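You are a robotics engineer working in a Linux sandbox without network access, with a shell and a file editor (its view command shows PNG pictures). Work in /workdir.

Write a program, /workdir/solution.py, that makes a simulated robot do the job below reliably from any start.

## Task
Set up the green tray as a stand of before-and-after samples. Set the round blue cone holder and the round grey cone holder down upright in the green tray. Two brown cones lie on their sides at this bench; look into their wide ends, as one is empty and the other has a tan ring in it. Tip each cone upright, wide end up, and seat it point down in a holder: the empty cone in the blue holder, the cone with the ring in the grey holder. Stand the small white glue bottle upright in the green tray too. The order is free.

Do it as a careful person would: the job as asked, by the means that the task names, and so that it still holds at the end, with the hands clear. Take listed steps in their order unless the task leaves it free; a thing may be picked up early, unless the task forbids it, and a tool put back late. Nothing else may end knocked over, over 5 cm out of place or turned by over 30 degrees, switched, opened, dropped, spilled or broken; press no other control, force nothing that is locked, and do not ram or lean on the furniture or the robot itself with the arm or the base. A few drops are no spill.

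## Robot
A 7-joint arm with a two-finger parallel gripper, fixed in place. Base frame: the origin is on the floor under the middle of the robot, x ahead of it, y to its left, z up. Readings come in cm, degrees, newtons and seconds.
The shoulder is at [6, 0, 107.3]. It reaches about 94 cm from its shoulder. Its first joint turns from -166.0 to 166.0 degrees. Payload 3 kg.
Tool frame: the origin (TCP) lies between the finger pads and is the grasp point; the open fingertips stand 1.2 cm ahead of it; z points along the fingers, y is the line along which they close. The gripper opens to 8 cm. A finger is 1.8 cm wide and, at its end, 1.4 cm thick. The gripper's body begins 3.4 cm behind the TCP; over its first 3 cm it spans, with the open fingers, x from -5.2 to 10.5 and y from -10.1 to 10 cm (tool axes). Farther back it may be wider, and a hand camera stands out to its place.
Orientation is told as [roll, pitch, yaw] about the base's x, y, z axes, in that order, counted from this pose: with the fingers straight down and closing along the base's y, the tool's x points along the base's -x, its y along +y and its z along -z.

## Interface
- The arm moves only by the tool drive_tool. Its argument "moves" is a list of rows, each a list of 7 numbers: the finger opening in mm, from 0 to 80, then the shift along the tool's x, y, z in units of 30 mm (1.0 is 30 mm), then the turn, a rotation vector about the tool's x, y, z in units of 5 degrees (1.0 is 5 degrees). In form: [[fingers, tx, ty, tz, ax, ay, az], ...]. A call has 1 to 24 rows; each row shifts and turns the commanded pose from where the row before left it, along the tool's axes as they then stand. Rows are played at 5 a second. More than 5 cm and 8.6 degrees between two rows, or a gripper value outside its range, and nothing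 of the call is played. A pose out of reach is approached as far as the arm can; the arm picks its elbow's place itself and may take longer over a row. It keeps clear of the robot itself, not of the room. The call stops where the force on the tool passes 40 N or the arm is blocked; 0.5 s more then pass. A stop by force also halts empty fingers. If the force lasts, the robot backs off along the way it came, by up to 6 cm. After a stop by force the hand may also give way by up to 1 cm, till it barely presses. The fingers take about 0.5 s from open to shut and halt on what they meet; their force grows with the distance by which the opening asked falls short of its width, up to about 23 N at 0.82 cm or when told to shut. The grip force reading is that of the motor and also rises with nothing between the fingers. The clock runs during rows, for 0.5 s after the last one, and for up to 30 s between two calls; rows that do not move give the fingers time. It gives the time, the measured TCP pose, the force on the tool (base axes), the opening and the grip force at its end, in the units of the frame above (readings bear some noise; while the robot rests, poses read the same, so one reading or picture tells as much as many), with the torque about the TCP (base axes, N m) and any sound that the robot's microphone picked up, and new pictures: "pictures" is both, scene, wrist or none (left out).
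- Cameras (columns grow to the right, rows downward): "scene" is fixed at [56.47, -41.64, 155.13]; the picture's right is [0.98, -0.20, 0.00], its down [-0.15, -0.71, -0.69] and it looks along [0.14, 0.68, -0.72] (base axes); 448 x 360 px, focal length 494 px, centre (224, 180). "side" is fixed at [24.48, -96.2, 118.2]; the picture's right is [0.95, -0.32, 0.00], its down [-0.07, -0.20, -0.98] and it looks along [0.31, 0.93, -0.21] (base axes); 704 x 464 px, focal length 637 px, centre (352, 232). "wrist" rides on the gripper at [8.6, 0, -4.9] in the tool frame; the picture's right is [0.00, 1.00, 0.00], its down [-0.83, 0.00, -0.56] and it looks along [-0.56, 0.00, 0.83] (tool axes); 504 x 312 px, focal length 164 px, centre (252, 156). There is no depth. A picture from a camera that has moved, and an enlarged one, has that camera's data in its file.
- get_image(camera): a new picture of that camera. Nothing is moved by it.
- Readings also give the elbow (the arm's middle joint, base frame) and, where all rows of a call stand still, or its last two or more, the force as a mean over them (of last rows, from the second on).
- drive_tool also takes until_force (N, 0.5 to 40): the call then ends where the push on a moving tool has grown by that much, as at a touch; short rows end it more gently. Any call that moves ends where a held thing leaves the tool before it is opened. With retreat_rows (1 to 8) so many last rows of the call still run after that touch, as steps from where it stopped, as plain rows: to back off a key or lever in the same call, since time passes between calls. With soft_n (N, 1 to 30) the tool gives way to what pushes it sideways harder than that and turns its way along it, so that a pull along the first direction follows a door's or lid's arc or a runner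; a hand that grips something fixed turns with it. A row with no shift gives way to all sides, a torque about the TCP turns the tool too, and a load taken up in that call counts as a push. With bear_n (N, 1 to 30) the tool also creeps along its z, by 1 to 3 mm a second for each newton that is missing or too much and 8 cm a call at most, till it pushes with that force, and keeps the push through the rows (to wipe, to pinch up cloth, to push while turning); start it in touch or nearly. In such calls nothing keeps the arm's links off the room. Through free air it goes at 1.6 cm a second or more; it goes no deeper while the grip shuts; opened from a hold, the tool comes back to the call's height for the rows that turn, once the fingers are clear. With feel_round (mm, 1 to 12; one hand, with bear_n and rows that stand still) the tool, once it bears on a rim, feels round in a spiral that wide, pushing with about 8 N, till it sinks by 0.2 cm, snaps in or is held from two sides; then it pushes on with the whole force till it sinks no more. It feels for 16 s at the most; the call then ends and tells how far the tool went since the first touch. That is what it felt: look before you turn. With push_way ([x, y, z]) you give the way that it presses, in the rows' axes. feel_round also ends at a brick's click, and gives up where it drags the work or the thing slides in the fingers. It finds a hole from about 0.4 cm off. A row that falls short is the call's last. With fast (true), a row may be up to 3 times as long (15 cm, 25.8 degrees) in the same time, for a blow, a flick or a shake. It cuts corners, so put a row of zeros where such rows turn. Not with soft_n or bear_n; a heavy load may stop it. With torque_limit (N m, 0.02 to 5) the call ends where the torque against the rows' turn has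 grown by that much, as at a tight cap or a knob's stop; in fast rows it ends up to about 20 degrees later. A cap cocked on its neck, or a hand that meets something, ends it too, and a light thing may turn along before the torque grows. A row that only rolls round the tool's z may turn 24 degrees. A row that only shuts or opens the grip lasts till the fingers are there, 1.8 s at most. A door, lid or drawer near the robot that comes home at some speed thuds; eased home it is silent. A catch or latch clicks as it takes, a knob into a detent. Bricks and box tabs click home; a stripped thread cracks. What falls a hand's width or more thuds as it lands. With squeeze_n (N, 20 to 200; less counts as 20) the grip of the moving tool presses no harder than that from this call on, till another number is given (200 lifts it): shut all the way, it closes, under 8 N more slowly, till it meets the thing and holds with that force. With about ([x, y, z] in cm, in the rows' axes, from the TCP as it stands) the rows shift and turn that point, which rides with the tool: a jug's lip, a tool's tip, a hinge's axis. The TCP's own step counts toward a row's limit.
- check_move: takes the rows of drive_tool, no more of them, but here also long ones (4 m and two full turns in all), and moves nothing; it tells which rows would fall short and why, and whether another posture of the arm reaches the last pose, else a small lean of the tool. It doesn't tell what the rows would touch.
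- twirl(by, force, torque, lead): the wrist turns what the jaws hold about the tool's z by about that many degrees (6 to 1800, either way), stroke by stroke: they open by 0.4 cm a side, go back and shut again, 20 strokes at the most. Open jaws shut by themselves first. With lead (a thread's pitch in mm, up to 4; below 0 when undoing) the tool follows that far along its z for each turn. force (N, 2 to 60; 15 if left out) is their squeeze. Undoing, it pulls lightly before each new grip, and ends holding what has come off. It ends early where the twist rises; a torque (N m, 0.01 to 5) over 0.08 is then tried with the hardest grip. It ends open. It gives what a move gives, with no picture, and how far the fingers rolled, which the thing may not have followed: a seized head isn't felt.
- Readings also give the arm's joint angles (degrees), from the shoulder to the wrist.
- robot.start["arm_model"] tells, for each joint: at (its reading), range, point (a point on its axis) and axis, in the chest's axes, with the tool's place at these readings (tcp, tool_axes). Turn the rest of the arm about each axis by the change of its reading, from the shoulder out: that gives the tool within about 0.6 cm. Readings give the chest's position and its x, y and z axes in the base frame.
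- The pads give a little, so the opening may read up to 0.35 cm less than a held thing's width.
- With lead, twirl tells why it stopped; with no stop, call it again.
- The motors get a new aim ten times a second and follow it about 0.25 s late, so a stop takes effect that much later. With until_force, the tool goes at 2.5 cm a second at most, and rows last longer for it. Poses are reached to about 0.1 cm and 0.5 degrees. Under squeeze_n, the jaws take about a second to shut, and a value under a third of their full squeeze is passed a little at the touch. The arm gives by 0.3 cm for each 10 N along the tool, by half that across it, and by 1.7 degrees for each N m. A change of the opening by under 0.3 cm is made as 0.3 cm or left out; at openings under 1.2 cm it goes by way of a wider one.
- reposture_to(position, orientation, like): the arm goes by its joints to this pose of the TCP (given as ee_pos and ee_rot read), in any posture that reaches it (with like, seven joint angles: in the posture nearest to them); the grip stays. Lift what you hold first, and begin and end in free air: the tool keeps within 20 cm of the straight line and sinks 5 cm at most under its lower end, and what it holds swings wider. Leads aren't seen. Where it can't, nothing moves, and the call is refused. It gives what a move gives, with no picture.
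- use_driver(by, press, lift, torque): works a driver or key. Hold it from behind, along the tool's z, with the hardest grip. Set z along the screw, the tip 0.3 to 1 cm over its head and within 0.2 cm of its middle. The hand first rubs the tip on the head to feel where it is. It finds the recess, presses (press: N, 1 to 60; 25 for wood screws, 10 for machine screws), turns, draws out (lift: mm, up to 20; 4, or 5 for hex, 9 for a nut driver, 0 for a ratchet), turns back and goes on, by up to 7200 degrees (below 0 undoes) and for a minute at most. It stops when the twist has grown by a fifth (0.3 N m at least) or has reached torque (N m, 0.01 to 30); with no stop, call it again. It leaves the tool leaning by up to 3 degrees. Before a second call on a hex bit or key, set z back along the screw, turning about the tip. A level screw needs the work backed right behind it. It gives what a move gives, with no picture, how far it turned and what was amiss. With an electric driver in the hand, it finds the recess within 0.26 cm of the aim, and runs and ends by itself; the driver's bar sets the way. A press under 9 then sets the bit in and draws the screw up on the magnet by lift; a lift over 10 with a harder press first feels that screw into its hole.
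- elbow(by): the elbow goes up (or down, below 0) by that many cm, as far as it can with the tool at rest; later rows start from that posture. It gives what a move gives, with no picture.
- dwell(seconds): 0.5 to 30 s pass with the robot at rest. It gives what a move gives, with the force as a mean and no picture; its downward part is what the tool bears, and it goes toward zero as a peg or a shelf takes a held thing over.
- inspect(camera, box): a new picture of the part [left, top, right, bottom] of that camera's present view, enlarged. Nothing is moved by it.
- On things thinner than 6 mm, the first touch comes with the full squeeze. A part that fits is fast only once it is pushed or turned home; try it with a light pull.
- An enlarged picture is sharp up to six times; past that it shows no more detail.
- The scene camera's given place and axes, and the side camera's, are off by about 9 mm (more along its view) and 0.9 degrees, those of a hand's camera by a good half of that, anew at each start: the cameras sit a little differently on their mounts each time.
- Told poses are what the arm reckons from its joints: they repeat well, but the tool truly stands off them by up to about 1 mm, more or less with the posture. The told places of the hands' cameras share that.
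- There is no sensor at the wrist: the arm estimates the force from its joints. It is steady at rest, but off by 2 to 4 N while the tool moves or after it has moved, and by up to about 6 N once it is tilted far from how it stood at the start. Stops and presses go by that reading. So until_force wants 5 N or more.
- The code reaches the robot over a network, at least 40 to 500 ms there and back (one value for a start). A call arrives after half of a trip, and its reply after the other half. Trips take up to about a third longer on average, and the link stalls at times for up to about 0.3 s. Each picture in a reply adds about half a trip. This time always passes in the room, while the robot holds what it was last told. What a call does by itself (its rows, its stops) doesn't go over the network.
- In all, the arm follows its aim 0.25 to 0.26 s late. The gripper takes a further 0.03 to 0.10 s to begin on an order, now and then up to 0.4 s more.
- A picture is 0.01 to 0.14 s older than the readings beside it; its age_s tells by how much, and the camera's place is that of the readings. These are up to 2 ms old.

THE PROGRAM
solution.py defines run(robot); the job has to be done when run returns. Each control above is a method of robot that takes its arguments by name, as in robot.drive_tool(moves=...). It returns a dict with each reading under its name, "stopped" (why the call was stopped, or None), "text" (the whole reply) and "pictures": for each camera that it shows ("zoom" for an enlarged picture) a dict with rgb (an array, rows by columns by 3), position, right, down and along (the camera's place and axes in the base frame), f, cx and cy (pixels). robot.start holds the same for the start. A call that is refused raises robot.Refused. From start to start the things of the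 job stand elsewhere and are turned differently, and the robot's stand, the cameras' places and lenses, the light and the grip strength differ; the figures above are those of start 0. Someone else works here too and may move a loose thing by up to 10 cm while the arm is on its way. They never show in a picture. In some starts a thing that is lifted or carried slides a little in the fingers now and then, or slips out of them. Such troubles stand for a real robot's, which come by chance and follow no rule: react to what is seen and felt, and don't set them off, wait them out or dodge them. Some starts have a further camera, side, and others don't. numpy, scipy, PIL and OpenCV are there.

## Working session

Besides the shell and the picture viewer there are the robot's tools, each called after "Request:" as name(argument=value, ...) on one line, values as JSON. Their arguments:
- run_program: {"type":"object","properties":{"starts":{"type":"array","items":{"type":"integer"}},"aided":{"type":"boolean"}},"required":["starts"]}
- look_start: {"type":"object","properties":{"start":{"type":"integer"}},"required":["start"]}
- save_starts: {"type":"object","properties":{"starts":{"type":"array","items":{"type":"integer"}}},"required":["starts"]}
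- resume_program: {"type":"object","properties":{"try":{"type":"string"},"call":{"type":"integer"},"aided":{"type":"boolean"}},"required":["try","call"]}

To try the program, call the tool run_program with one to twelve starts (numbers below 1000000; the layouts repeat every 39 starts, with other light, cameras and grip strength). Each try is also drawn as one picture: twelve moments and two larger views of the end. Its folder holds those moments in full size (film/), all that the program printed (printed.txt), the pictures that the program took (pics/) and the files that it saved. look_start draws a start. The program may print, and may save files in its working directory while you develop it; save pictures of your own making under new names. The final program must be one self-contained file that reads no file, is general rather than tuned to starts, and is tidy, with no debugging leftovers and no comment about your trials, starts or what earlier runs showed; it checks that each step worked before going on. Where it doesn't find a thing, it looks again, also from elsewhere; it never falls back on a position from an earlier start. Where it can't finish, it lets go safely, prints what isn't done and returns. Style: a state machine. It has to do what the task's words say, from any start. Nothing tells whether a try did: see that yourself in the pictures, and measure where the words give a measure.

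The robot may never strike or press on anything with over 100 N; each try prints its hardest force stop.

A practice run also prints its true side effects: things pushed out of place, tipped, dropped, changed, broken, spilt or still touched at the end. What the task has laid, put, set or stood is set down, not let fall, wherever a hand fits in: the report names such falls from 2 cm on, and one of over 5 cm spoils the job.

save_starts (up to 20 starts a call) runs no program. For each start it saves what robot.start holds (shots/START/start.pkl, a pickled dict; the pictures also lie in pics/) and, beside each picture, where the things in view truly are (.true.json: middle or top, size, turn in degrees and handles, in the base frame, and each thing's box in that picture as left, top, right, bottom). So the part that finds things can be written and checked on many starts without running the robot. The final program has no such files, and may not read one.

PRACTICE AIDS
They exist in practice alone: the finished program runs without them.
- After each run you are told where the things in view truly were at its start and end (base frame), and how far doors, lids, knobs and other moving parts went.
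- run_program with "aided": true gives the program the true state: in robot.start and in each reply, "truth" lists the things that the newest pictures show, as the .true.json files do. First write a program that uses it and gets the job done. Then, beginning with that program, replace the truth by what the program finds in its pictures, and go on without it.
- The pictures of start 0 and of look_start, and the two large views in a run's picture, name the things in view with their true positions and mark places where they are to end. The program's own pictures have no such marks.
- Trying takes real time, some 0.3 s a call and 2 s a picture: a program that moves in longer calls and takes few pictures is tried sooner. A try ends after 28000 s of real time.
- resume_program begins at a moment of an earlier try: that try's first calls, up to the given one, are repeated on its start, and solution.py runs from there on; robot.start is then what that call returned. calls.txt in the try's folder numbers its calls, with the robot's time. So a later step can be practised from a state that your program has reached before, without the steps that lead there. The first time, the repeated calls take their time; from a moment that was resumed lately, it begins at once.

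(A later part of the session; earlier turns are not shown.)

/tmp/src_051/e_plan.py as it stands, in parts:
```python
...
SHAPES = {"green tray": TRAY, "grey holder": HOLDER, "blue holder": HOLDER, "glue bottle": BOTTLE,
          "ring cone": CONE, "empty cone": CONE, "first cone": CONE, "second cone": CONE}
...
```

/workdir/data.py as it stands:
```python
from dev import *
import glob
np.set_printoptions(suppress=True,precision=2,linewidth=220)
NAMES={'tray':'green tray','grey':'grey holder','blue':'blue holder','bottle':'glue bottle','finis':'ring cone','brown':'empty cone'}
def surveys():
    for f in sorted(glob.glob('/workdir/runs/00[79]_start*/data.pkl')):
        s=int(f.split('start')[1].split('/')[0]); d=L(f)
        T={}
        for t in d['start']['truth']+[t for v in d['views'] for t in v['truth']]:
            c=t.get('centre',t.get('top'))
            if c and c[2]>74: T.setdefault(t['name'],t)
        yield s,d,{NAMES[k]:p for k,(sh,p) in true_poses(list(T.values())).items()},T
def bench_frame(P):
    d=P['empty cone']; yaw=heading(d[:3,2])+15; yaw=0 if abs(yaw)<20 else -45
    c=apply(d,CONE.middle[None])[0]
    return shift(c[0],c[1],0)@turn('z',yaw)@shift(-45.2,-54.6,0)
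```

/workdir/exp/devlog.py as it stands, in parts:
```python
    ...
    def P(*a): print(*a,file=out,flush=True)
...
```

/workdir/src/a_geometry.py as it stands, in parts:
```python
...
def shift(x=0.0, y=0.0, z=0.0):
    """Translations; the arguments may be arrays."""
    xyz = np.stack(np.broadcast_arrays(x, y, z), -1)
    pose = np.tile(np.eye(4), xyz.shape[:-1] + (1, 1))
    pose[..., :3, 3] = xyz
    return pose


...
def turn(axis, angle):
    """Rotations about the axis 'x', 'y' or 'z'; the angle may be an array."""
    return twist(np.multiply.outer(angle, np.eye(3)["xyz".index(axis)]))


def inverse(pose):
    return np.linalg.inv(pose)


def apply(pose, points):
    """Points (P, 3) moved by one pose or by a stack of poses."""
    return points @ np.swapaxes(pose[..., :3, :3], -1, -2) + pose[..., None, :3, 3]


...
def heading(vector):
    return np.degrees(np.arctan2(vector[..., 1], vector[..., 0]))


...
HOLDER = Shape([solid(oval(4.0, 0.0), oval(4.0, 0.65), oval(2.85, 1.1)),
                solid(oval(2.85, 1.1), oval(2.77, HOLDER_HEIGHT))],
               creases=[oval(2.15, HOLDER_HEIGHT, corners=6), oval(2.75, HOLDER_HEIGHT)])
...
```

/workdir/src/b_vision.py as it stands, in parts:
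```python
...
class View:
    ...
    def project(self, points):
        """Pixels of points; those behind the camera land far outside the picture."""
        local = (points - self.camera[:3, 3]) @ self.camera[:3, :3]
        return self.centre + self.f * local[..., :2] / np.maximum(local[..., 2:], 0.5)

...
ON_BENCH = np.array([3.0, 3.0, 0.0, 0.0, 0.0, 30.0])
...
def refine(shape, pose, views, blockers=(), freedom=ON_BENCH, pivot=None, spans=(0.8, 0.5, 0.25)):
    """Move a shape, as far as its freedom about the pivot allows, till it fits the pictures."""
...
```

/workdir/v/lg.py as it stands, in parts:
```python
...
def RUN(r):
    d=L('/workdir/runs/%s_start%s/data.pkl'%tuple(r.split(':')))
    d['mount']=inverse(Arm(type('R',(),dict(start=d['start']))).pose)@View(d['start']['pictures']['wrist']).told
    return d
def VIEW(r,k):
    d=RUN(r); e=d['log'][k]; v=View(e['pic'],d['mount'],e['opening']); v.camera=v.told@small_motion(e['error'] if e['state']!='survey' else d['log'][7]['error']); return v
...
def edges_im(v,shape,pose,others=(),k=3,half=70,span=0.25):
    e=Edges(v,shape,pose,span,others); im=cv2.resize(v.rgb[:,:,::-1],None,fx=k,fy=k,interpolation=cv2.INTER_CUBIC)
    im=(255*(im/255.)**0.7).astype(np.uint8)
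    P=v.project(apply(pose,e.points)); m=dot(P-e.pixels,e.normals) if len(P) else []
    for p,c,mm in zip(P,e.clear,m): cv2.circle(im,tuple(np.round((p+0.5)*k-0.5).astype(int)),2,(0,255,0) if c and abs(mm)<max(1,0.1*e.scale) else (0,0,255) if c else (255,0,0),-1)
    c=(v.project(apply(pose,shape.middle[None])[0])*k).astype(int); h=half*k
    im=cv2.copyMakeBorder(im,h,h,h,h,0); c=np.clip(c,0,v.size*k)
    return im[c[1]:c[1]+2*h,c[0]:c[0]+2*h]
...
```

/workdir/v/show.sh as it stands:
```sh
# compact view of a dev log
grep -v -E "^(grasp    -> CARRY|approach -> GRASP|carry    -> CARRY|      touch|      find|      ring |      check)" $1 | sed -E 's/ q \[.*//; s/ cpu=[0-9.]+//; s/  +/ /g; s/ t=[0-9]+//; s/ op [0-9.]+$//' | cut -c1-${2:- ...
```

View /workdir/runs/063_start1083/film.png

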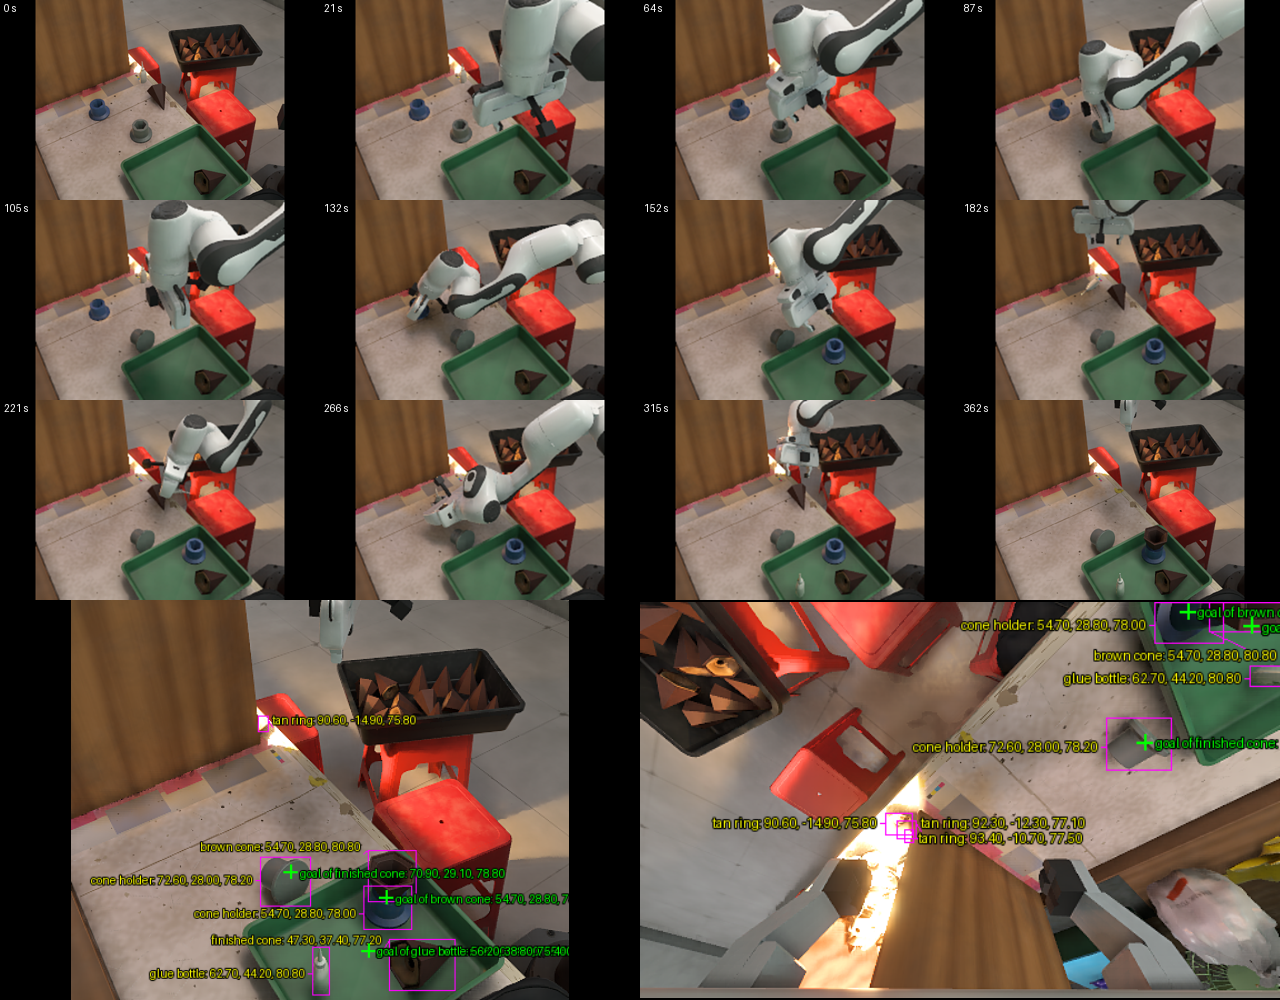

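```bash
cd /workdir; cat src/e_plan.py
```

```text
# ---------------------------------------------------------------- grips

@dataclass
class Grips:
    """Tool poses in a thing's frame, by kind and by copy. The copies of one kind differ by a
    turn about the thing's axis that makes no difference to where it is set down."""
    poses: np.ndarray
    turns: np.ndarray       # of the copies
    cost: np.ndarray
    risk: np.ndarray        # of losing the thing, if it is to go further than a short, low shift

    def only(self, kinds):
        return Grips(self.poses[kinds], self.turns, self.cost[kinds], self.risk[kinds])


def clear_grips(shape, poses, cost, risk, copy_turns):
    poses = turn("z", copy_turns) @ poses[:, None]
    way_in = [HAND_BODY.gaps(poses.reshape(-1, 4, 4) @ shift(z=-back), shape.points) for back in (0, 2, 4)]
    cost = cost[:, None] + 0.3 * crowding(np.min(way_in, 0), 0.25, 1.0).reshape(poses.shape[:2])
    return Grips(poses, copy_turns, cost, risk).only(np.isfinite(cost).any(1))


def side_grips(shape, flats, stances, turns, copy_turns):
    """Grips square across a thing's axis, best on its flats. A stance is the tool's tilt from that
    axis, the TCP's height, and how far the TCP stays short of the axis."""
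    stance, bearing, flip = grid(np.arange(len(stances)), turns, [0.0, 180.0])
    tilt, height, short = np.array(stances)[stance].T
    poses = (turn("z", bearing) @ shift(-short, 0.0, height) @ turn("y", -tilt)
             @ FINGERS_DOWN @ turn("z", flip))
    shallow = np.maximum(short - PAD_MIDDLE, 0.0)
    cost = 0.01 * tilt + 5.0 * shallow + excess(height, 5.0, 2.0)
    grips = clear_grips(shape, poses, cost, np.where(shallow < 0.2, excess(height, 5.0, 1.0), np.inf), copy_turns)
    askew = np.radians(heading(grips.poses[..., :3, 1]) - 90.0)
    grips.cost += 0.8 * np.sin(askew * flats / 2) ** 2
    return grips


def rim_grips():
    """Grips on two opposite flats of a cone, with the pads astride the rim of its mouth."""
    tilt, flip = grid([24.0, 32.0, 40.0, 48.0, 55.0, 62.0, 71.0], [0.0, 180.0])
    poses = (shift(-1.05, 0.0, CONE_LENGTH - 0.1) @ turn("y", -tilt) @ FINGERS_DOWN
             @ turn("z", flip) @ shift(z=-PAD_MIDDLE))
    return clear_grips(CONE, poses, ((tilt - 40.0) / 25.0) ** 2, np.zeros(len(tilt)), np.arange(6) * 60.0)


GRIP_WIDTHS = {HOLDER: (4.0, 6.6), CONE: (5.6, 7.6), BOTTLE: (0.8, 3.9)}     # openings that mean a hold
NOZZLE_WIDTHS = (0.1, 1.6)


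@cache
def grips_for(shape):
    if shape is CONE:
        return rim_grips()
    if shape is HOLDER:
        stances = [(0, 3.7, 0.0), (12, 3.7, 0.05), (24, 3.9, 0.1), (34, 4.1, 0.2), (44, 4.3, 0.3),
                   (55, 4.0, 0.3), (75, 3.5, 0.3), (95, 3.3, 0.3)]
        stances += itertools.product((34, 42, 50), (4.9,), (0.5, 0.8, 1.05))
        return side_grips(HOLDER, 6, stances, np.arange(4) * 15.0, np.arange(6) * 60.0)
    stances = [*itertools.product((32, 40, 48, 56), (3.6, 4.3), (0.2,)),
               (63, 4.4, 0.47), (72, 4.6, 0.47), (80, 7.2, 0.45),           # for a bottle that lies
               *itertools.product((36, 44, 52), (4.6,), (0.45, 0.8)),       # for one at the end of reach
               *itertools.product((26, 38, 50), (7.5,), (0.2, 0.6))]        # on its cap
    return side_grips(BOTTLE, 2, stances, [0.0], np.arange(24) * 15.0)


def askew_picks(pose):
    """Grips across a bottle that lies on its side, and for each pick its kind, tool pose and cost.
    The fingers may come down askew to the bottle, since they turn it square as they shut."""
    stances = list(itertools.product(range(45, 136, 9), (1.4, 3.0, 4.4, 6.9), (0.5, 0.95)))
    grips = side_grips(BOTTLE, 2, stances, [-90.0], np.zeros(1))
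    kinds, skews = grid(np.arange(len(grips.poses)), [0.0, 20.0, -20.0, 40.0, -40.0])
    tools = pose @ grips.poses[kinds, 0]
    tools[:, :3, :3] = (turn("z", skews) @ tools)[:, :3, :3]
    gaps = HAND_ON_ITS_WAY_IN.gaps(tools, apply(pose, BOTTLE.points))
    return grips, kinds, tools, crowding(gaps) + (skews / 20.0) ** 2


def nozzle_picks(pose):
    """Grips on top of a bottle that stands just out of reach, and for each pick its kind, tool pose and cost.
    The fingers may come in to one side of the nozzle, since they tilt the bottle over as they shut."""
    stances = list(itertools.product((38, 44, 50, 56), (9.2, 9.7, 10.1), (0.3, 0.55, 0.75)))
    grips = side_grips(BOTTLE, 2, stances, [0.0], np.arange(12) * 30.0)
    kinds, asides, tilts = grid(np.arange(len(grips.poses)), np.arange(-60.0, 61.0, 4.0),
                                np.outer([1, -1], [0.0, 8.0, 14.0, 16.0, 18.0, 20.0]).ravel())
    edge = shift(y=-BOTTLE_FOOT * np.sign(tilts))
    tools = (shift(*pose[:3, 3]) @ turn("z", polar(pose[:3, 3])[1] + asides)
             @ edge @ turn("x", tilts) @ inverse(edge) @ grips.poses[kinds, 0])
    return grips, kinds, tools, 0.1 * np.abs(tilts) + excess(np.abs(tilts), 15.0, 2.5)


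# ---------------------------------------------------------------- the job

SHAPES = {"green tray": TRAY, "grey holder": HOLDER, "blue holder": HOLDER, "glue bottle": BOTTLE,
          "ring cone": CONE, "empty cone": CONE, "first cone": CONE, "second cone": CONE}
COLOURS = {"green tray": GREEN, "grey holder": GREY, "blue holder": BLUE, "glue bottle": WHITE,
           **{name: BROWN for name, shape in SHAPES.items() if shape is CONE}}
SEATS = {"ring cone": "grey holder", "empty cone": "blue holder"}
JOBS = ("grey holder", "ring cone", "blue holder", "empty cone", "glue bottle")
SPOTS = box([-5.6, 0.0, 5.6], [-8.2, 0.0, 8.2], [TRAY_FLOOR])
LIFT = 1.0
MOST_TRIES = 10                         # for each thing
REGRIP_COST, RELAY_COST, UNDONE_COST = 4.0, 12.0, 100.0
EASY_REACH = 86.0                       # from the shoulder, seen from above
HOOK_DEPTH = 1.8                        # of a cone's point in the holder that it tows


class Scene:
    """Where the things of the job are, and the points of the furniture round them."""

    def __init__(self):
        self.poses = {}
        self.furniture = np.empty((0, 3))
        self.bench = np.empty((0, 2))       # points known to lie on the bench
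        self.failures = []                  # tool poses that did not work out
        self.tries = Counter()              # how often the hand has gone for each thing
        self.fallen = set()                 # things that have slipped and not been set down since

    def doubt(self, tools):
        """What tool poses cost more for being like those that failed."""
        cost = np.zeros(tools.shape[:-2])
        for failed in self.failures:
            local = inverse(failed) @ tools
            cost += 4.0 * ((np.linalg.norm(local[..., :3, 3], axis=-1) < 2.0)
                           & (np.trace(local, axis1=-2, axis2=-1) > 3.85))
        return cost

    def supposing(self, name, pose):
        """The scene as it would be with a thing at another pose."""
        scene = copy.copy(self)
        scene.poses = {**self.poses, name: pose}
        return scene

    def things(self, *without):
        return [(SHAPES[name], pose) for name, pose in self.poses.items() if name not in without]

    def middle(self, name):
        return SHAPES[name].middle_at(self.poses[name])

    def points(self, *without):
        return np.vstack([self.furniture] + [apply(pose, shape.points) for shape, pose in self.things(*without)])

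    def in_tray(self, points):
        local = apply(inverse(self.poses["green tray"]), points)
        return np.all(np.abs(local[..., :2]) < TRAY_INNER + 0.5, -1)

    def floor(self, points):
        return BENCH_Z + TRAY_FLOOR * self.in_tray(points)

    def spots(self, origin):
        """Places in the tray for an upright thing, each turned to face the shoulder. They lie away
        from its origin, so that a thing that has fallen into the tray isn't left where it fell."""
        points = apply(self.poses["green tray"], SPOTS)
        points = points[np.linalg.norm(points - origin[:3, 3], axis=1) > 6.0]
        return shift(*points.T) @ turn("z", polar(points)[1])

    def free_places(self, name, pose):
        """Some poses on free bench for a thing to rest as it does at a pose, and their costs."""
        shape = SHAPES[name]
        middle, edges = shape.middle_at(pose), ConvexHull(self.bench).equations
        spots = middle + box(*[np.arange(-30.0, 30.1, 3.0)] * 2, [0.0])
        inside = -(spots[:, :2] @ edges[:, :2].T + edges[:, 2]).max(1)
        spots = spots[(inside > 0.5 * shape.radius) & ~self.in_tray(spots)]
        turns = [0.0] if lean(pose) < 10 else np.arange(-150.0, 181.0, 30.0)
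        spot, angle = grid(np.arange(len(spots)), turns)
        places = (shift(*spots[spot].T) @ turn("z", angle) @ shift(*-middle)
                  @ shift(z=BENCH_Z - shape.lowest(pose)) @ pose)
        cost = (crowding(shape.gaps(places, self.points(name)), 1.5, 3.0)
                + excess(polar(spots[spot])[0], 76.0, 5.0) + 0.08 * np.linalg.norm(spots[spot] - middle, axis=1))
        order = np.argsort(cost)[:min(14 * len(turns), np.isfinite(cost).sum())]
        return places[order], cost[order]

    def headroom(self, name, pose):
        """How high a thing at a pose is over the bench or the tray's floor."""
        return SHAPES[name].lowest(pose) - self.floor(pose[None, :3, 3])[0]

    def at_rest(self, name, pose):
        """Where a thing comes to rest on the bench or the tray's floor if it is let go at a pose."""
        if SHAPES[name] is CONE:
            pose = shift(*CONE.middle_at(pose)) @ resting(CONE, 90.0 - CONE_SLOPE, heading(pose[:3, 2]) + 90.0)
        elif lean(pose) < 25:
            pose = pose @ twist(-swing_and_twist(pose)[0])
        return shift(z=-self.headroom(name, pose)) @ pose

    def is_covered(self, name):
        """Whether this is a holder with its cone in it."""
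        return any(holder == name and self.is_done(cone) for cone, holder in SEATS.items())

    def is_done(self, name):
        pose = self.poses.get(name)
        if pose is None or name in self.fallen:
            return False
        if name not in SEATS:
            foot = pose[None, :3, 3]
            return bool(self.in_tray(foot)[0] and lean(pose) < 4 and foot[0, 2] < self.floor(foot)[0] + 0.5)
        if not self.is_done(SEATS[name]):
            return False
        point = (inverse(self.poses[SEATS[name]]) @ pose)[:3, 3]
        return bool(np.hypot(*point[:2]) < 1.0 and point[2] < CONE_SEAT + 0.8 and lean(pose) < 7)


@dataclass
class Move:
    """Take a thing from its origin with a grip (the tool in its frame) and set it down at a goal."""
    name: str
    origin: np.ndarray
    grip: np.ndarray
    goal: np.ndarray
    final: bool                 # the goal is in the tray, not a place to grip the thing anew
    pull: np.ndarray = None     # for a cone that is to hook its holder at the goal and tow it this way

    @property
    def over_goal(self):
        """The tool's pose before it lowers the thing; an upright cone has to clear its holder."""
        over_holder = self.name in SEATS and (self.final or self.pull is not None)
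        return shift(z=HOLDER_HEIGHT + 1.0 if over_holder else 1.5) @ self.goal @ self.grip

    @property
    def widths(self):
        """The openings between which the fingers hold the thing with this grip."""
        by_nozzle = SHAPES[self.name] is BOTTLE and self.grip[2, 3] > 8.5
        return NOZZLE_WIDTHS if by_nozzle else GRIP_WIDTHS[SHAPES[self.name]]

    def slid_to(self, grip):
        """The move after the thing has slid in the fingers. The tool's pose at the origin stays."""
        return replace(self, origin=self.origin @ self.grip @ inverse(grip), grip=grip)

    def back(self, scene):
        """The move that puts the thing back where it was."""
        goal = scene.at_rest(self.name, self.origin)
        if SHAPES[self.name] is CONE:
            goal = shift(z=max(-scene.headroom(self.name, self.origin), 0.0)) @ self.origin
        return Move(self.name, self.origin, self.grip, goal, False)


class Options:
    """The ways to pick one thing up and to set it down at any of some targets."""

    def __init__(self, scene, name, targets, fixed, final=True, grips=None):
        self.scene, self.name, self.targets, self.final = scene, name, targets, final
        self.grips, pose = grips or grips_for(SHAPES[name]), scene.poses[name]
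        tools = pose @ self.grips.poses
        self.picks = Stances(tools, scene.floor(pose[None, :3, 3]), fixed, self.grips.cost + scene.doubt(tools))
        tools = targets[:, None, None] @ self.grips.poses
        cost = scene.doubt(tools) + (self.grips.risk[:, None] if final else 0.0)
        self.places = Stances(tools, scene.floor(targets[:, :3, 3])[:, None, None], fixed, cost)

    def crowding(self, other, pose):
        """What the picks and the places cost more with another thing at that pose."""
        points = apply(pose, SHAPES[other].points)
        places = self.places.crowding(points)
        if other != SEATS.get(self.name):
            places += crowding(SHAPES[self.name].gaps(self.targets, points), 0.8, 3.0)[:, None, None]
        return self.picks.crowding(points), places

    def best_move(self, picks, places):
        """The cheapest pair of a pick and a place that has a route between them."""
        rolling = np.abs(self.picks.roll[:, :, None] - self.places.roll[:, :, None])
        cost = picks[:, :, None] + places[:, :, None] + 0.008 * rolling
        points = self.scene.points(self.name)
        for _ in range(6):
            target, kind, pick, place = np.unravel_index(cost.argmin(), cost.shape)
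            if np.isinf(cost[target, kind, pick, place]):
                break
            grip = self.grips.poses[kind, pick]
            goal = self.places.tools[target, kind, place] @ inverse(grip)
            move = Move(self.name, self.scene.poses[self.name], grip, goal, self.final)
            if routes(shift(z=LIFT) @ self.picks.tools[kind, pick], self.picks.roll[kind, pick],
                      move.over_goal, points, SHAPES[self.name], inverse(grip)):
                return move
            cost += 1.0 * ((np.abs(self.picks.roll - self.picks.roll[kind, pick]) < 45)[:, :, None]
                           & (np.abs(self.places.roll - self.places.roll[target, kind, place]) < 45)[:, :, None])
            cost[target, kind, pick, place] = np.inf
        return None


class Planner:
    """Finds the order, the spots in the tray and the grips that leave the most room throughout."""

    def __init__(self, scene):
        self.scene = scene
        self.names = [name for name in JOBS if name in scene.poses]
        workable = [name for name in self.names if scene.is_done(name) or scene.tries[name] < MOST_TRIES]
        self.open = [name for name in workable if not scene.is_done(name) and SEATS.get(name, name) in workable]
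        fixed = scene.points(*self.open)

        # A thing's place 0 is where it is; a cone's place n + 1 is the seat in its holder's place n.
        self.places, self.options = {}, {}
        for name in self.names:
            targets = np.empty((0, 4, 4))
            if name in self.open:
                targets = (self.places[SEATS[name]] @ shift(z=CONE_SEAT) if name in SEATS
                           else scene.spots(scene.poses[name]))
                self.options[name] = Options(scene, name, targets, fixed)
            self.places[name] = np.vstack([scene.poses[name][None], targets])
        self.struck = set()     # things with their targets, or with None for a shift, that have no route
        self.memory = {}

    @remembered
    def crowding(self, name, other, place):
        return self.options[name].crowding(other, self.places[other][place])

    def costs(self, name, state):
        """The costs of picks and places, with each thing at the place that the state gives."""
        picks, places = self.options[name].picks.cost, self.options[name].places.cost
        for other, place in zip(self.names, state):
            if other != name:
                more = self.crowding(name, other, place)
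                picks, places = picks + more[0], places + more[1]
        return picks, places

    def steps(self, state):
        """Each possible next step: the cost to the job's end, the thing, its target, and if it goes direct."""
        at = dict(zip(self.names, state))
        waiting = [name for name in self.open if at[name] == 0]
        for name in waiting:
            if SEATS.get(name) in waiting:
                continue
            picks, places = self.costs(name, state)
            direct = (picks.min(1) + places.min(2)).min(1)
            first_pick = min(picks.min(), RELAY_COST) if SHAPES[name] is BOTTLE else picks.min()
            regripped = (first_pick + REGRIP_COST * (1 + self.scene.tries[name] / 2)
                         + (places + self.options[name].grips.cost.min(1, keepdims=True)).min((1, 2)))
            for target in [at[SEATS[name]]] if name in SEATS else range(len(direct)):
                if np.isfinite(regripped[target]):
                    rest = self.least_cost(tuple({**at, name: target + 1}.values()))
                    if (name, target) not in self.struck:
                        yield direct[target] + rest, name, target, True
                    if (name, None) not in self.struck:
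                        yield regripped[target] + rest, name, target, False

    @remembered
    def least_cost(self, state):
        waiting = sum(name in self.open and place == 0 for name, place in zip(self.names, state))
        return min([UNDONE_COST * waiting] + [step[0] for step in self.steps(state)])

    def next_move(self):
        """The first move of the cheapest plan. A step with no route is struck out, and the plan is made anew."""
        state = (0,) * len(self.names)
        for cone, holder in SEATS.items():
            if cone in self.open and holder in self.open and np.isinf(self.options[holder].picks.cost.min()):
                move = self.tow_move(cone, holder, self.costs(cone, state)[0])
                if move:
                    return move
        for _ in range(20):
            cost, name, target, direct = min(self.steps(state), default=(np.inf, None, None, None))
            if np.isinf(cost):
                break
            picks, places = self.costs(name, state)
            if direct:
                only = np.where(np.arange(len(places)) == target, 0.0, np.inf)[:, None, None]
                move = self.options[name].best_move(picks, places + only)
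            else:
                move = shift_move(self.scene, name, places[target].min(1)) or relay_move(self.scene, name)
            if move:
                return move
            self.struck.add((name, target if direct else None))
            self.memory.pop("least_cost", None)
        return None

    def tow_move(self, cone, holder, picks):
        """Hook a holder that is out of reach with the point of its cone, to draw it nearer."""
        pose = self.scene.poses[holder]
        radius, bearing = polar(pose[:3, 3])
        if radius < EASY_REACH + 2.0 or lean(pose) > 10.0:
            return None
        slant, spin = grid(np.arange(0.0, 50.0, 7.0), [-20.0, 0.0, 20.0])
        depth = HOOK_DEPTH / np.maximum(np.tan(np.radians(slant + CONE_SLOPE)), 1.0)    # the flank clears the rim
        hooks = (from_polar(radius, bearing, BENCH_Z + HOLDER_HEIGHT - depth)
                 @ turn("z", bearing) @ turn("y", -slant) @ turn("z", spin))
        options = Options(self.scene, cone, hooks, self.scene.points(cone), final=False)
        cost, points = options.places.cost + (slant[:, None, None] / 10.0) ** 2, self.scene.points(cone, holder)
        for reach, aside in itertools.product((EASY_REACH, EASY_REACH + 2.0), (0.0, 2.0, -2.0, 4.0, -4.0)):
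            way = straight(np.eye(4), from_polar(reach, bearing + aside, pose[2, 3]) @ shift(*-pose[:3, 3]))
            if HOLDER.gaps(way @ pose, self.scene.points(holder)).min() > 1.0:
                towing = [Stances(pull @ options.places.tools, BENCH_Z, points, cost).cost for pull in way]
                move = options.best_move(picks, np.max(towing, 0))
                if move:
                    return replace(move, pull=way[-1])
        return None


def shift_move(scene, name, onward=0.0):
    """Lay a cone or stand another thing on free bench, where it can be gripped well for the way on."""
    pose = scene.poses[name]
    if name not in SEATS and lean(pose) > 10:
        pose = shift(*pose[:3, 3])
    targets, cost = scene.free_places(name, pose)
    if not len(targets):
        return None
    options = Options(scene, name, targets, scene.points(name), final=False)
    places = options.places.cost
    cost = cost + ((places + options.grips.cost).min(2) + onward).min(1)
    return options.best_move(options.picks.cost, places + cost[:, None, None])


def relay_move(scene, name):
    """Bring a bottle that lies or stands badly to where it can be gripped well. It is set down as it was."""
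    pose, points = scene.poses[name], scene.points(name)
    targets, cost = scene.free_places(name, pose)
    if SHAPES[name] is not BOTTLE or 10 <= lean(pose) < 45 or not len(targets):
        return None
    onward = grips_for(BOTTLE)
    cost += Stances(targets[:, None, None] @ onward.poses, BENCH_Z, points, onward.cost).cost.min((1, 2))
    grips, kinds, tools, picks = nozzle_picks(pose) if lean(pose) < 10 else askew_picks(pose)
    picks += grips.cost[kinds, 0] + scene.doubt(tools)
    picks = Stances(tools, scene.floor(pose[None, :3, 3]), points, picks).cost
    for k in np.argsort(picks)[:min(10, np.isfinite(picks).sum())]:
        gripped = scene.supposing(name, tools[k] @ inverse(grips.poses[kinds[k], 0]))
        options = Options(gripped, name, targets, points, False, grips.only([kinds[k]]))
        this_pick = np.where(grips.turns == 0.0, options.picks.cost, np.inf)
        move = options.best_move(this_pick, options.places.cost + cost[:, None, None])
        if move and shift_move(scene.supposing(name, move.goal), name):
            return move
        if move:
            cost += 2.0 * (dot(targets[:, :3, 2], move.goal[:3, 2]) > 0.95)
    return None


def set_downs(scene, move):
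    """Ways to set down a thing that is in the hand: as planned if that still fits, else at
    another good place, else back where it was, else on free bench."""
    name, back = move.name, move.back(scene)

    def best_of(moves, cost):
        goals = np.array([other.goal for other in moves])
        gaps = SHAPES[name].gaps(goals, scene.points(name, SEATS.get(name)))
        cost = cost + crowding(gaps, 0.4, 2.0) + scene.doubt(goals @ move.grip)
        cost = Stances(goals @ move.grip, scene.floor(goals[:, :3, 3]), scene.points(name), cost).cost
        return [moves[k] for k in np.argsort(cost)[:6] if np.isfinite(cost[k])]

    places = move.goal[None]
    if move.final and name in SEATS:
        places = scene.poses[SEATS[name]][None] @ shift(z=CONE_SEAT) if scene.is_done(SEATS[name]) else []
    elif move.final:
        places = scene.spots(move.origin)
    elif move.pull is not None:
        offset = (scene.poses[SEATS[name]] - move.goal)[:2, 3]
        places = shift(*offset) @ places if np.linalg.norm(offset) < 1.5 else []
    turns = grips_for(SHAPES[name]).turns if move.final else [0.0]
    moves = [replace(move, goal=goal) for place in places for goal in place @ turn("z", turns)]
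    cost = [np.dot(difference(other.goal, move.goal), [0.4, 0.03]) for other in moves]
    yield from best_of(moves + [back], np.array(cost + [20.0]))

    places, cost = scene.free_places(name, back.goal)
    if len(places):
        yield from best_of([replace(back, goal=place) for place in places], cost)
```

```bash
cd /workdir; bash v/show.sh runs/063_start1025/dev.txt 170 | tail -32; cat exp/devlog.py | head -80
```

```text
 green tray [12.9 66.03 77.5 ] 
 blue holder [33.1 72.84 77.6 ] 
 first cone [ 7.57 58.66 77.15] 
 second cone [45.26 54.7 76.75] 
 grey holder [32.08 59.81 77.6 ] 
 glue bottle [56.44 74.83 80.4 ] 
identify -> PLAN pic=9
plan -> APPROACH pic=9 M238/348 grey holder final=1 | r65.2 a66 z78.7 tilt0 to-48 | r74.2 a89 z79.1 tilt0 to-45
carry -> PLACE pic=13 M238/348
place -> PLAN pic=14 M238/348
plan -> APPROACH pic=14 M238/348 ring cone final=1 | r63.1 a88 z79.8 tilt34 to136 | r73.7 a88 z85.8 tilt48 to58
carry -> PLACE pic=18 M238/348
place -> PLAN pic=19 M238/348
plan -> APPROACH pic=19 M238/348 glue bottle final=1 | r89.7 a56 z79.6 tilt44 to1 | r65.9 a84 z80.0 tilt44 to15
 travel FAILED r66.3 a84 z81.5 tilt44 to75 from r89.6 a56 z80.6 tilt44 to1
 travel FAILED r66.2 a84 z81.5 tilt44 to60 from r89.6 a56 z80.6 tilt44 to1
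 travel FAILED r66.4 a84 z81.5 tilt44 to90 from r89.6 a56 z80.6 tilt44 to1
carry -> PLACE pic=23 M238/348
place -> PLAN pic=24 M238/348
plan -> APPROACH pic=24 M238/348 blue holder final=1 | r77.7 a70 z78.7 tilt0 to-56 | r58.2 a83 z79.1 tilt0 to0
carry -> PLACE pic=28 M238/348
place -> PLAN pic=29 M238/348
plan -> APPROACH pic=29 M238/348 empty cone final=1 | r68.4 a51 z79.4 tilt45 to92 | r57.0 a83 z85.9 tilt32 to1
carry -> PLACE pic=38 M238/348
 track empty cone GONE 
place -> PLAN pic=39 M238/348
plan -> SEARCH pic=39 M238/348 empty cone final=1 | r68.4 a51 z79.4 tilt45 to92 | r56.8 a83 z85.9 tilt32 to20
search -> PLAN pic=41
plan -> REVIEW pic=41 M238/348 
review -> PLAN pic=43
plan -> LEAVE pic=43 M238/348 
leave -> None pic=43 M238/348 


# ======== development wrapper (not part of the final program)
def run(robot):
    import pickle, time, traceback, resource, faulthandler
    np.set_printoptions(suppress=True,precision=2,linewidth=200)
    out=open('dev.txt','w'); LOG=[]; last={}
    faulthandler.enable(out)
    print([(k,resource.getrlimit(getattr(resource,k))) for k in ('RLIMIT_AS','RLIMIT_CPU','RLIMIT_DATA','RLIMIT_RSS')],file=out)
    def P(*a): print(*a,file=out,flush=True)
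    def tp(T):
        o={}
        for t in T or []:
            n=t['name']
            if n=='green packing tray':
                c=t.get('top',t.get('centre')); o['green tray']=np.array([c[0],c[1],77.5]),t
            if n in('blue cone holder','grey cone holder'):
                c=np.array(t.get('top',t.get('centre'))); hs=[h for h in T if h['name']=='cone holder']
                h=min(hs,key=lambda h:np.linalg.norm(h['centre']-c)) if hs else None
                if h and np.linalg.norm(h['centre']-c)<3: o[n[:4]+' holder']=np.array(h['centre']),h
            if n=='glue bottle': o[n]=np.array(t['centre']),t
            if n in('brown cone','finished cone') and t['centre'][2]>70: o['empty cone' if n[0]=='b' else 'ring cone']=np.array(t['centre']),t
        return o
    class R:
        Refused=robot.Refused; start=robot.start
        def __getattr__(s,k):
            def f(**kw):
                o=getattr(robot,k)(**kw)
                if k in('get_image','inspect'):
                    last['truth']=tp(o.get('truth')); LOG.append(dict(pic=list(o['pictures'].values())[0],truth=o.get('truth'),state=last.get('state'),opening=job.arm.opening,error=job.eyes.error,poses=dict(job.scene.poses),move=job.move and {**vars(job.move),"tow":None}))
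                elif k=='check_move':
                    if 'every row' not in o['text']: P('      check:',o['text'].split('truth')[0][:260].replace('\n',' '))
                else:
                    last['o']=o
                    if o['stopped'] and 'as was asked' not in o['stopped']: P('      STOP',o['stopped'][:200],o['ft_force'])
                    elif o['stopped']: P('      touch z=%.2f'%o['ee_pos'][2],o['ft_force'])
                return o
            return f
    def desc(T):
        r,a=polar(T[:3,3]); z=T[:3,2]
        return 'r%.1f a%.0f z%.1f tilt%.0f to%.0f'%(r,a,T[2,3],np.degrees(np.arccos(min(1,-z[2]))),wrap(heading(z)-a))
    def off(name):
        t=last.get('truth',{}).get(name)
        if t is None or name not in job.scene.poses: return ''
        p=job.scene.poses[name]; sh=SHAPES[name]; c=apply(p,np.array([[0,0,sh.middle[2]]]))[0]
        per={TRAY:180,HOLDER:60,BOTTLE:180,CONE:60}[sh]
        return '%s err %s yaw %.0f tilt %.0f/%s'%(name[:5],c-t[0],(heading(p[:3,0])-t[1].get('yaw',0)+per/2)%per-per/2,lean(p),t[1].get('tilt'))
    job=Job(R())
    def wrapstate(n):
        g=getattr(job,n)
        def f():
            last['state']=n; t=time.process_time(); s=g(); o=last.get('o',robot.start); m=job.move
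            x=''
            if n=='plan' and m: x='%s final=%d | %s | %s'%(m.name,m.final,desc(m.origin@m.grip),desc(m.goal@m.grip))
            if n in('approach','carry','place') and m: x=off(m.name)+' op %.2f q %s'%(job.arm.opening,np.round(o['joint angles']).astype(int))
            if n=='tow': x='%s op %.2f'%(desc(job.arm.pose),job.arm.opening)
            if n=='grasp': x='op %.2f'%job.arm.opening
            if n in('survey','identify','review','search'): x='%s %s\n      '%(job.eyes.error,len(job.scene.furniture))+'\n      '.join('%s %s %s'%(k,job.scene.middle(k),off(k)) for k in job.scene.poses)
        setattr(job,n,f)
    for n in 'survey identify plan approach grasp carry tow place search review leave'.split(): wrapstate(n)
    def spy(obj,n,fmt):
        g=getattr(obj,n)
        def f(*a,**k):
            r=g(*a,**k); x=fmt(r,*a,**k)
            if x: P('     ',x)
            return r
        setattr(obj,n,f)
    spy(job.eyes,'track',lambda r,name,v,closely=False: r.name not in('SAME','HIDDEN') or (closely and r.name!='SAME') and 1 and '' if False else ('track %s %s %s'%(name,r.name,off(name)) if r.name in('MOVED','GONE') or (closely and r.name=='HIDDEN') else ''))
    spy(job.eyes,'find',lambda r,name,*a,**k: '' if r and last['state']=='survey' else 'find %s %s %s'%(name,r,off(name) if r else ''))
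    spy(job.eyes,'grip_now',lambda r,name,g,v: '' if r is g else 'slid %.2f %.1f'%difference(inverse(r),inverse(g)))
    spy(job.eyes,'ring_evidence',lambda r,name,v: 'ring %s %s'%(name,r))
    spy(job.arm,'untwist',lambda r,g: 'UNTWIST %s'%np.round(job.arm.joints))
    spy(job.arm,'travel',lambda r,g,*a: '' if r else 'travel FAILED %s from %s'%(desc(g),desc(job.arm.pose)))
    try: job.run()
    except Exception: P(traceback.format_exc()); raise
    finally: pickle.dump(dict(start=robot.start,log=LOG,furniture=job.scene.furniture),open('data.pkl','wb'))
```

```bash
cd /workdir; tail -32 runs/063_start1025/dev.txt | cut -c1-150 | head -22; cd v; export OMP_NUM_THREADS=1 OPENBLAS_NUM_THREADS=1; cat > c11.py <<'EOF'
from lg import *
r=sys.argv[1]; d=RUN(r); ims=[]
for k in range(int(sys.argv[2]),int(sys.argv[3])):
    e=d['log'][k]; v=VIEW(r,k); P=d['log'][min(k+1,len(d['log'])-1)]['poses']; n=sys.argv[4]
    print(k,e['state'],{m:(P[m][:3,3].round(2),round(float(heading(P[m][:3,0])%60),1)) for m in ('blue holder','empty cone') if m in P})
    if n in P: ims.append(edges_im(v,SHAPES[n],P[n],[(SHAPES[m],p) for m,p in P.items() if m!=n],k=3,half=50))
ims+=[0*ims[0]]*(-len(ims)%5); cv2.imwrite('a.png',np.vstack([np.hstack(ims[i:i+5]) for i in range(0,len(ims),5)]))
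EOF
python c11.py 063:1025 27 43 'blue holder'
```

```text
grasp    -> CARRY    t=235 cpu=0.1 pic=31 M238/348 op 6.97
carry    -> CARRY    t=241 cpu=0.3 pic=32 M238/348  op 6.97 q [134  19 -42 133  82   6 -66]
carry    -> CARRY    t=243 cpu=0.3 pic=33 M238/348  op 6.97 q [142  23 -48 134  75   3 -48]
carry    -> CARRY    t=246 cpu=0.3 pic=34 M238/348  op 6.97 q [132  18 -40 133  82   7 -71]
carry    -> CARRY    t=248 cpu=0.3 pic=35 M238/348  op 6.97 q [136  21 -43 134  76   2 -52]
carry    -> CARRY    t=251 cpu=0.3 pic=36 M238/348  op 6.97 q [130  17 -39 133  84   8 -76]
carry    -> CARRY    t=254 cpu=0.4 pic=37 M238/348  op 6.97 q [127  16 -40 133  82  16 -89]
carry    -> PLACE    t=256 cpu=0.3 pic=38 M238/348  op 6.97 q [127  16 -40 133  81  17 -88]
      touch z=86.31 [-0.1, -2.6, 1.1]
      touch z=86.30 [-0.3, -3.1, 0.6]
      find empty cone False 
      track empty cone GONE 
place    -> PLAN     t=264 cpu=0.5 pic=39 M238/348  op 7.97 q [126  -1 -41 146  64  10 -78]
plan     -> SEARCH   t=264 cpu=0.0 pic=39 M238/348 empty cone final=1 | r68.4 a51 z79.4 tilt45 to92 | r56.8 a83 z85.9 tilt32 to20
      find empty cone True 
search   -> PLAN     t=271 cpu=6.2 pic=41 M238/348 [-0.34 -0.69 -0.77 -0.07 -0.22 -0.2 ] 2880
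      green tray [12.91 66.02 77.5 ] 
      blue holder [12.91 57.51 78.  ] 
      grey holder [ 7.53 74.1  78.  ] 
      glue bottle [12.9  66.17 80.8 ] 
      ring cone [ 7.54 74.05 80.79] 
      empty cone [13.11 57.5  81.26] 
27 carry {'blue holder': (array([12.9 , 57.71, 75.4 ]), 23.4), 'empty cone': (array([40.69, 55.88, 75.14]), 15.0)}
28 place {'blue holder': (array([12.85, 57.77, 75.4 ]), 23.9), 'empty cone': (array([40.69, 55.88, 75.14]), 15.0)}
29 approach {'blue holder': (array([12.85, 57.77, 75.4 ]), 23.9), 'empty cone': (array([40.62, 55.84, 75.14]), 15.1)}
30 grasp {'blue holder': (array([12.85, 57.77, 75.4 ]), 23.9), 'empty cone': (array([40.59, 55.88, 75.14]), 15.0)}
31 carry {'blue holder': (array([12.85, 57.77, 75.4 ]), 23.9), 'empty cone': (array([40.62, 55.92, 76.04]), 14.8)}
32 carry {'blue holder': (array([12.82, 57.52, 75.4 ]), 13.6), 'empty cone': (array([12.85, 57.62, 82.15]), 23.9)}
33 carry {'blue holder': (array([12.79, 57.56, 75.4 ]), 26.9), 'empty cone': (array([12.88, 57.52, 82.14]), 13.7)}
34 carry {'blue holder': (array([12.81, 57.54, 75.4 ]), 16.3), 'empty cone': (array([12.79, 57.58, 82.06]), 27.0)}
35 carry {'blue holder': (array([12.79, 57.53, 75.4 ]), 29.7), 'empty cone': (array([12.8 , 57.51, 81.99]), 16.6)}
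36 carry {'blue holder': (array([12.83, 57.51, 75.4 ]), 42.9), 'empty cone': (array([12.74, 57.51, 82.04]), 29.6)}
37 carry {'blue holder': (array([12.91, 57.51, 75.4 ]), 42.6), 'empty cone': (array([12.91, 57.51, 75.85]), 42.6)}
38 place {'blue holder': (array([12.91, 57.51, 75.4 ]), 42.6)}
39 search {'blue holder': (array([12.91, 57.51, 75.4 ]), 42.6)}
40 search {'blue holder': (array([12.91, 57.51, 75.4 ]), 42.6), 'empty cone': (array([13.28, 57.42, 76.32]), 41.9)}
41 review {'blue holder': (array([12.91, 57.51, 75.4 ]), 42.6), 'empty cone': (array([13.28, 57.42, 76.32]), 41.9)}
42 review {'blue holder': (array([12.91, 57.51, 75.4 ]), 42.6), 'empty cone': (array([13.28, 57.42, 76.32]), 41.9)}
```

View /workdir/v/a.png

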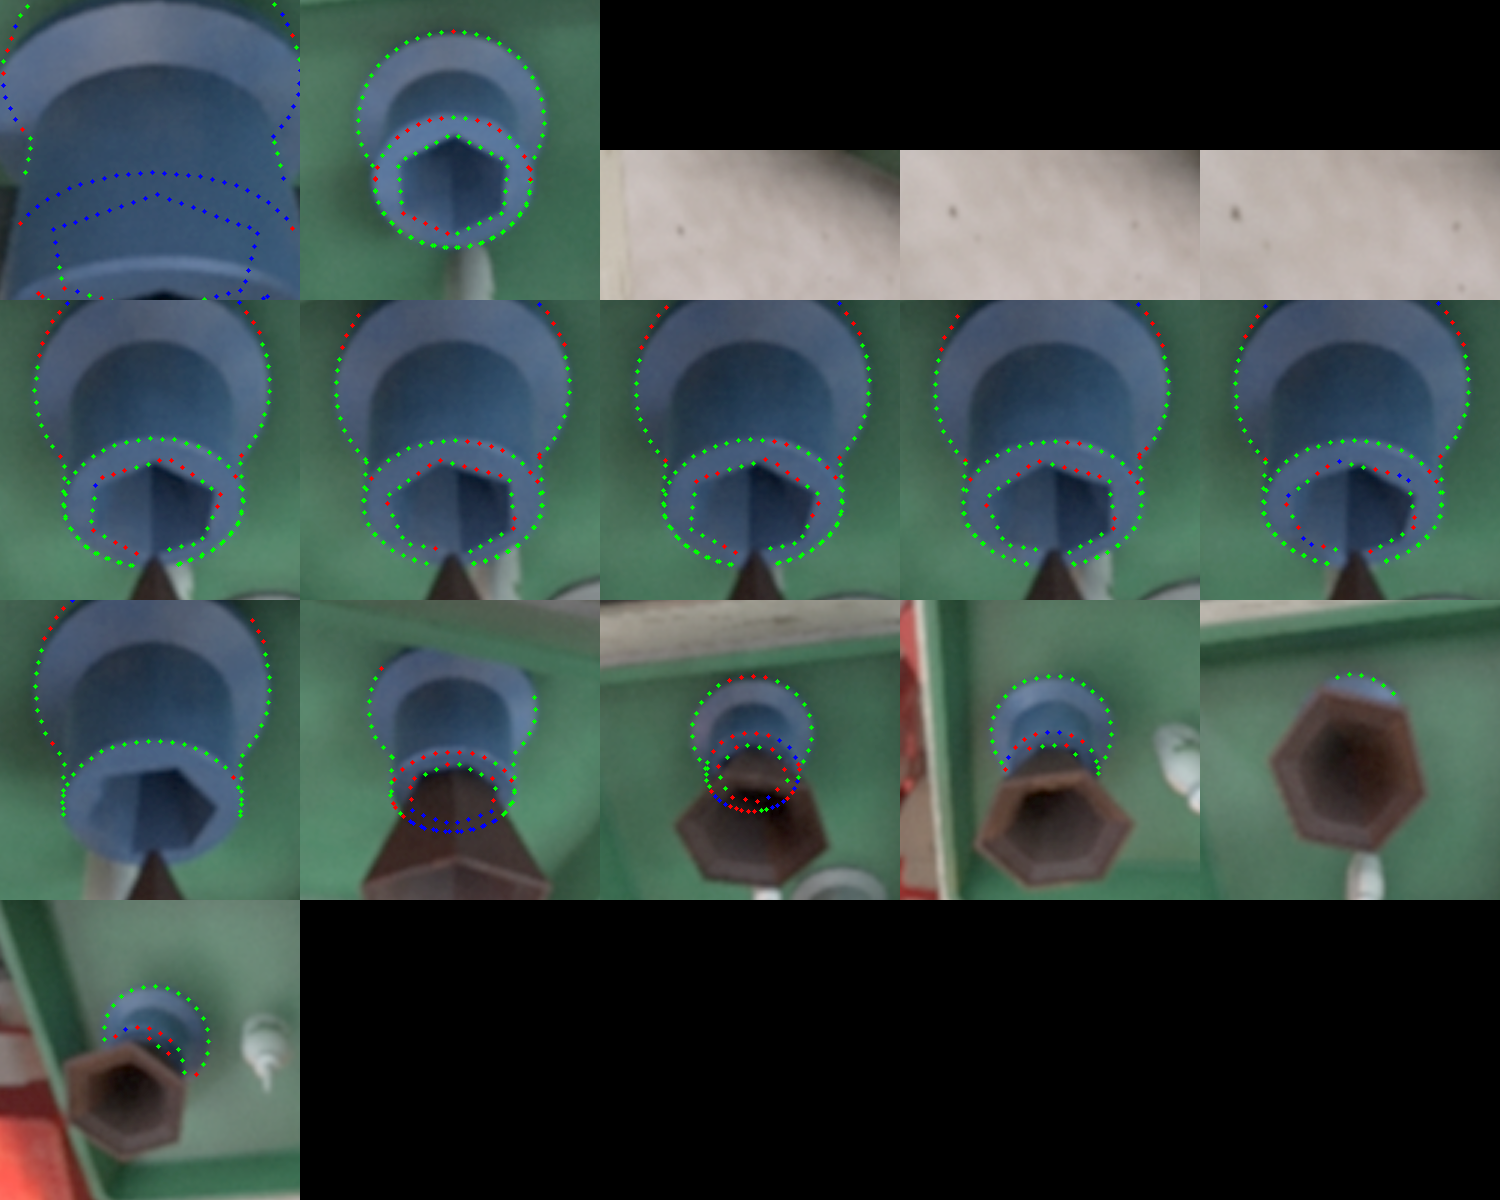

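```bash
cd /workdir/v; export OMP_NUM_THREADS=1 OPENBLAS_NUM_THREADS=1; cat > c12.py <<'EOF'
from lg import *
r='063:1025'; d=RUN(r); ims=[]
for k in (32,33,35,36,37):
    e=d['log'][k]; v=VIEW(r,k); P=dict(e['poses']); n='blue holder'
    P['empty cone']=v.tool@inverse(e['move']['grip'])
    others=[(SHAPES[m],p) for m,p in P.items() if m!=n]
    base=shift(*P[n][:3,3]); out=[]
    for a in range(0,60,5):
        f=refine(HOLDER,base@turn('z',a),[v],others,ON_BENCH); out.append('%d>%.0f:%.2f'%(a,heading(f.pose[:3,0])%60,f.support))
    print(k,'cam heading %.1f'%heading(v.camera[:3,0]),'age',e['pic'].get('age_s'),' '.join(out))
    c=v.project(apply(base,np.array([[0,0,5.2]])))[0].astype(int)
    im=v.rgb[c[1]-30:c[1]+30,c[0]-36:c[0]+36,::-1]; im=cv2.resize(im,None,fx=4,fy=4,interpolation=cv2.INTER_CUBIC); im=np.clip(im*2.0,0,255).astype(np.uint8)
    im2=im.copy()
    for p in v.project(apply(shift(12.88,57.57,75.4)@turn('z',25.0),HOLDER.creases[0])): cv2.circle(im2,tuple(np.round((p-c+[36,30]+0.5)*4).astype(int)),3,(0,0,255),-1)
    ims.append(np.vstack([im,im2]))
cv2.imwrite('a.png',np.hstack(ims))
EOF
python c12.py
```

```text
32 cam heading 173.7 age 0.023 0>13:0.76 5>15:0.78 10>18:0.75 15>23:0.74 20>25:0.74 25>27:0.75 30>29:0.77 35>31:0.73 40>38:0.76 45>38:0.72 50>41:0.74 55>58:0.74
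33 cam heading 163.7 age 0.024 0>15:0.72 5>17:0.76 10>18:0.76 15>25:0.75 20>27:0.74 25>28:0.72 30>28:0.73 35>29:0.73 40>30:0.75 45>34:0.72 50>43:0.70 55>4:0.72
35 cam heading 166.4 age 0.048 0>16:0.76 5>20:0.77 10>20:0.76 15>20:0.77 20>26:0.75 25>29:0.74 30>29:0.74 35>30:0.75 40>32:0.74 45>34:0.75 50>43:0.71 55>7:0.72
36 cam heading 179.4 age 0.045 0>7:0.73 5>17:0.72 10>22:0.75 15>23:0.74 20>26:0.78 25>27:0.74 30>28:0.72 35>29:0.74 40>35:0.78 45>41:0.74 50>46:0.76 55>59:0.72
37 cam heading -167.3 age 0.031 0>6:0.73 5>14:0.70 10>20:0.72 15>20:0.69 20>21:0.70 25>30:0.77 30>30:0.78 35>30:0.75 40>31:0.70 45>37:0.74 50>57:0.69 55>2:0.73
```

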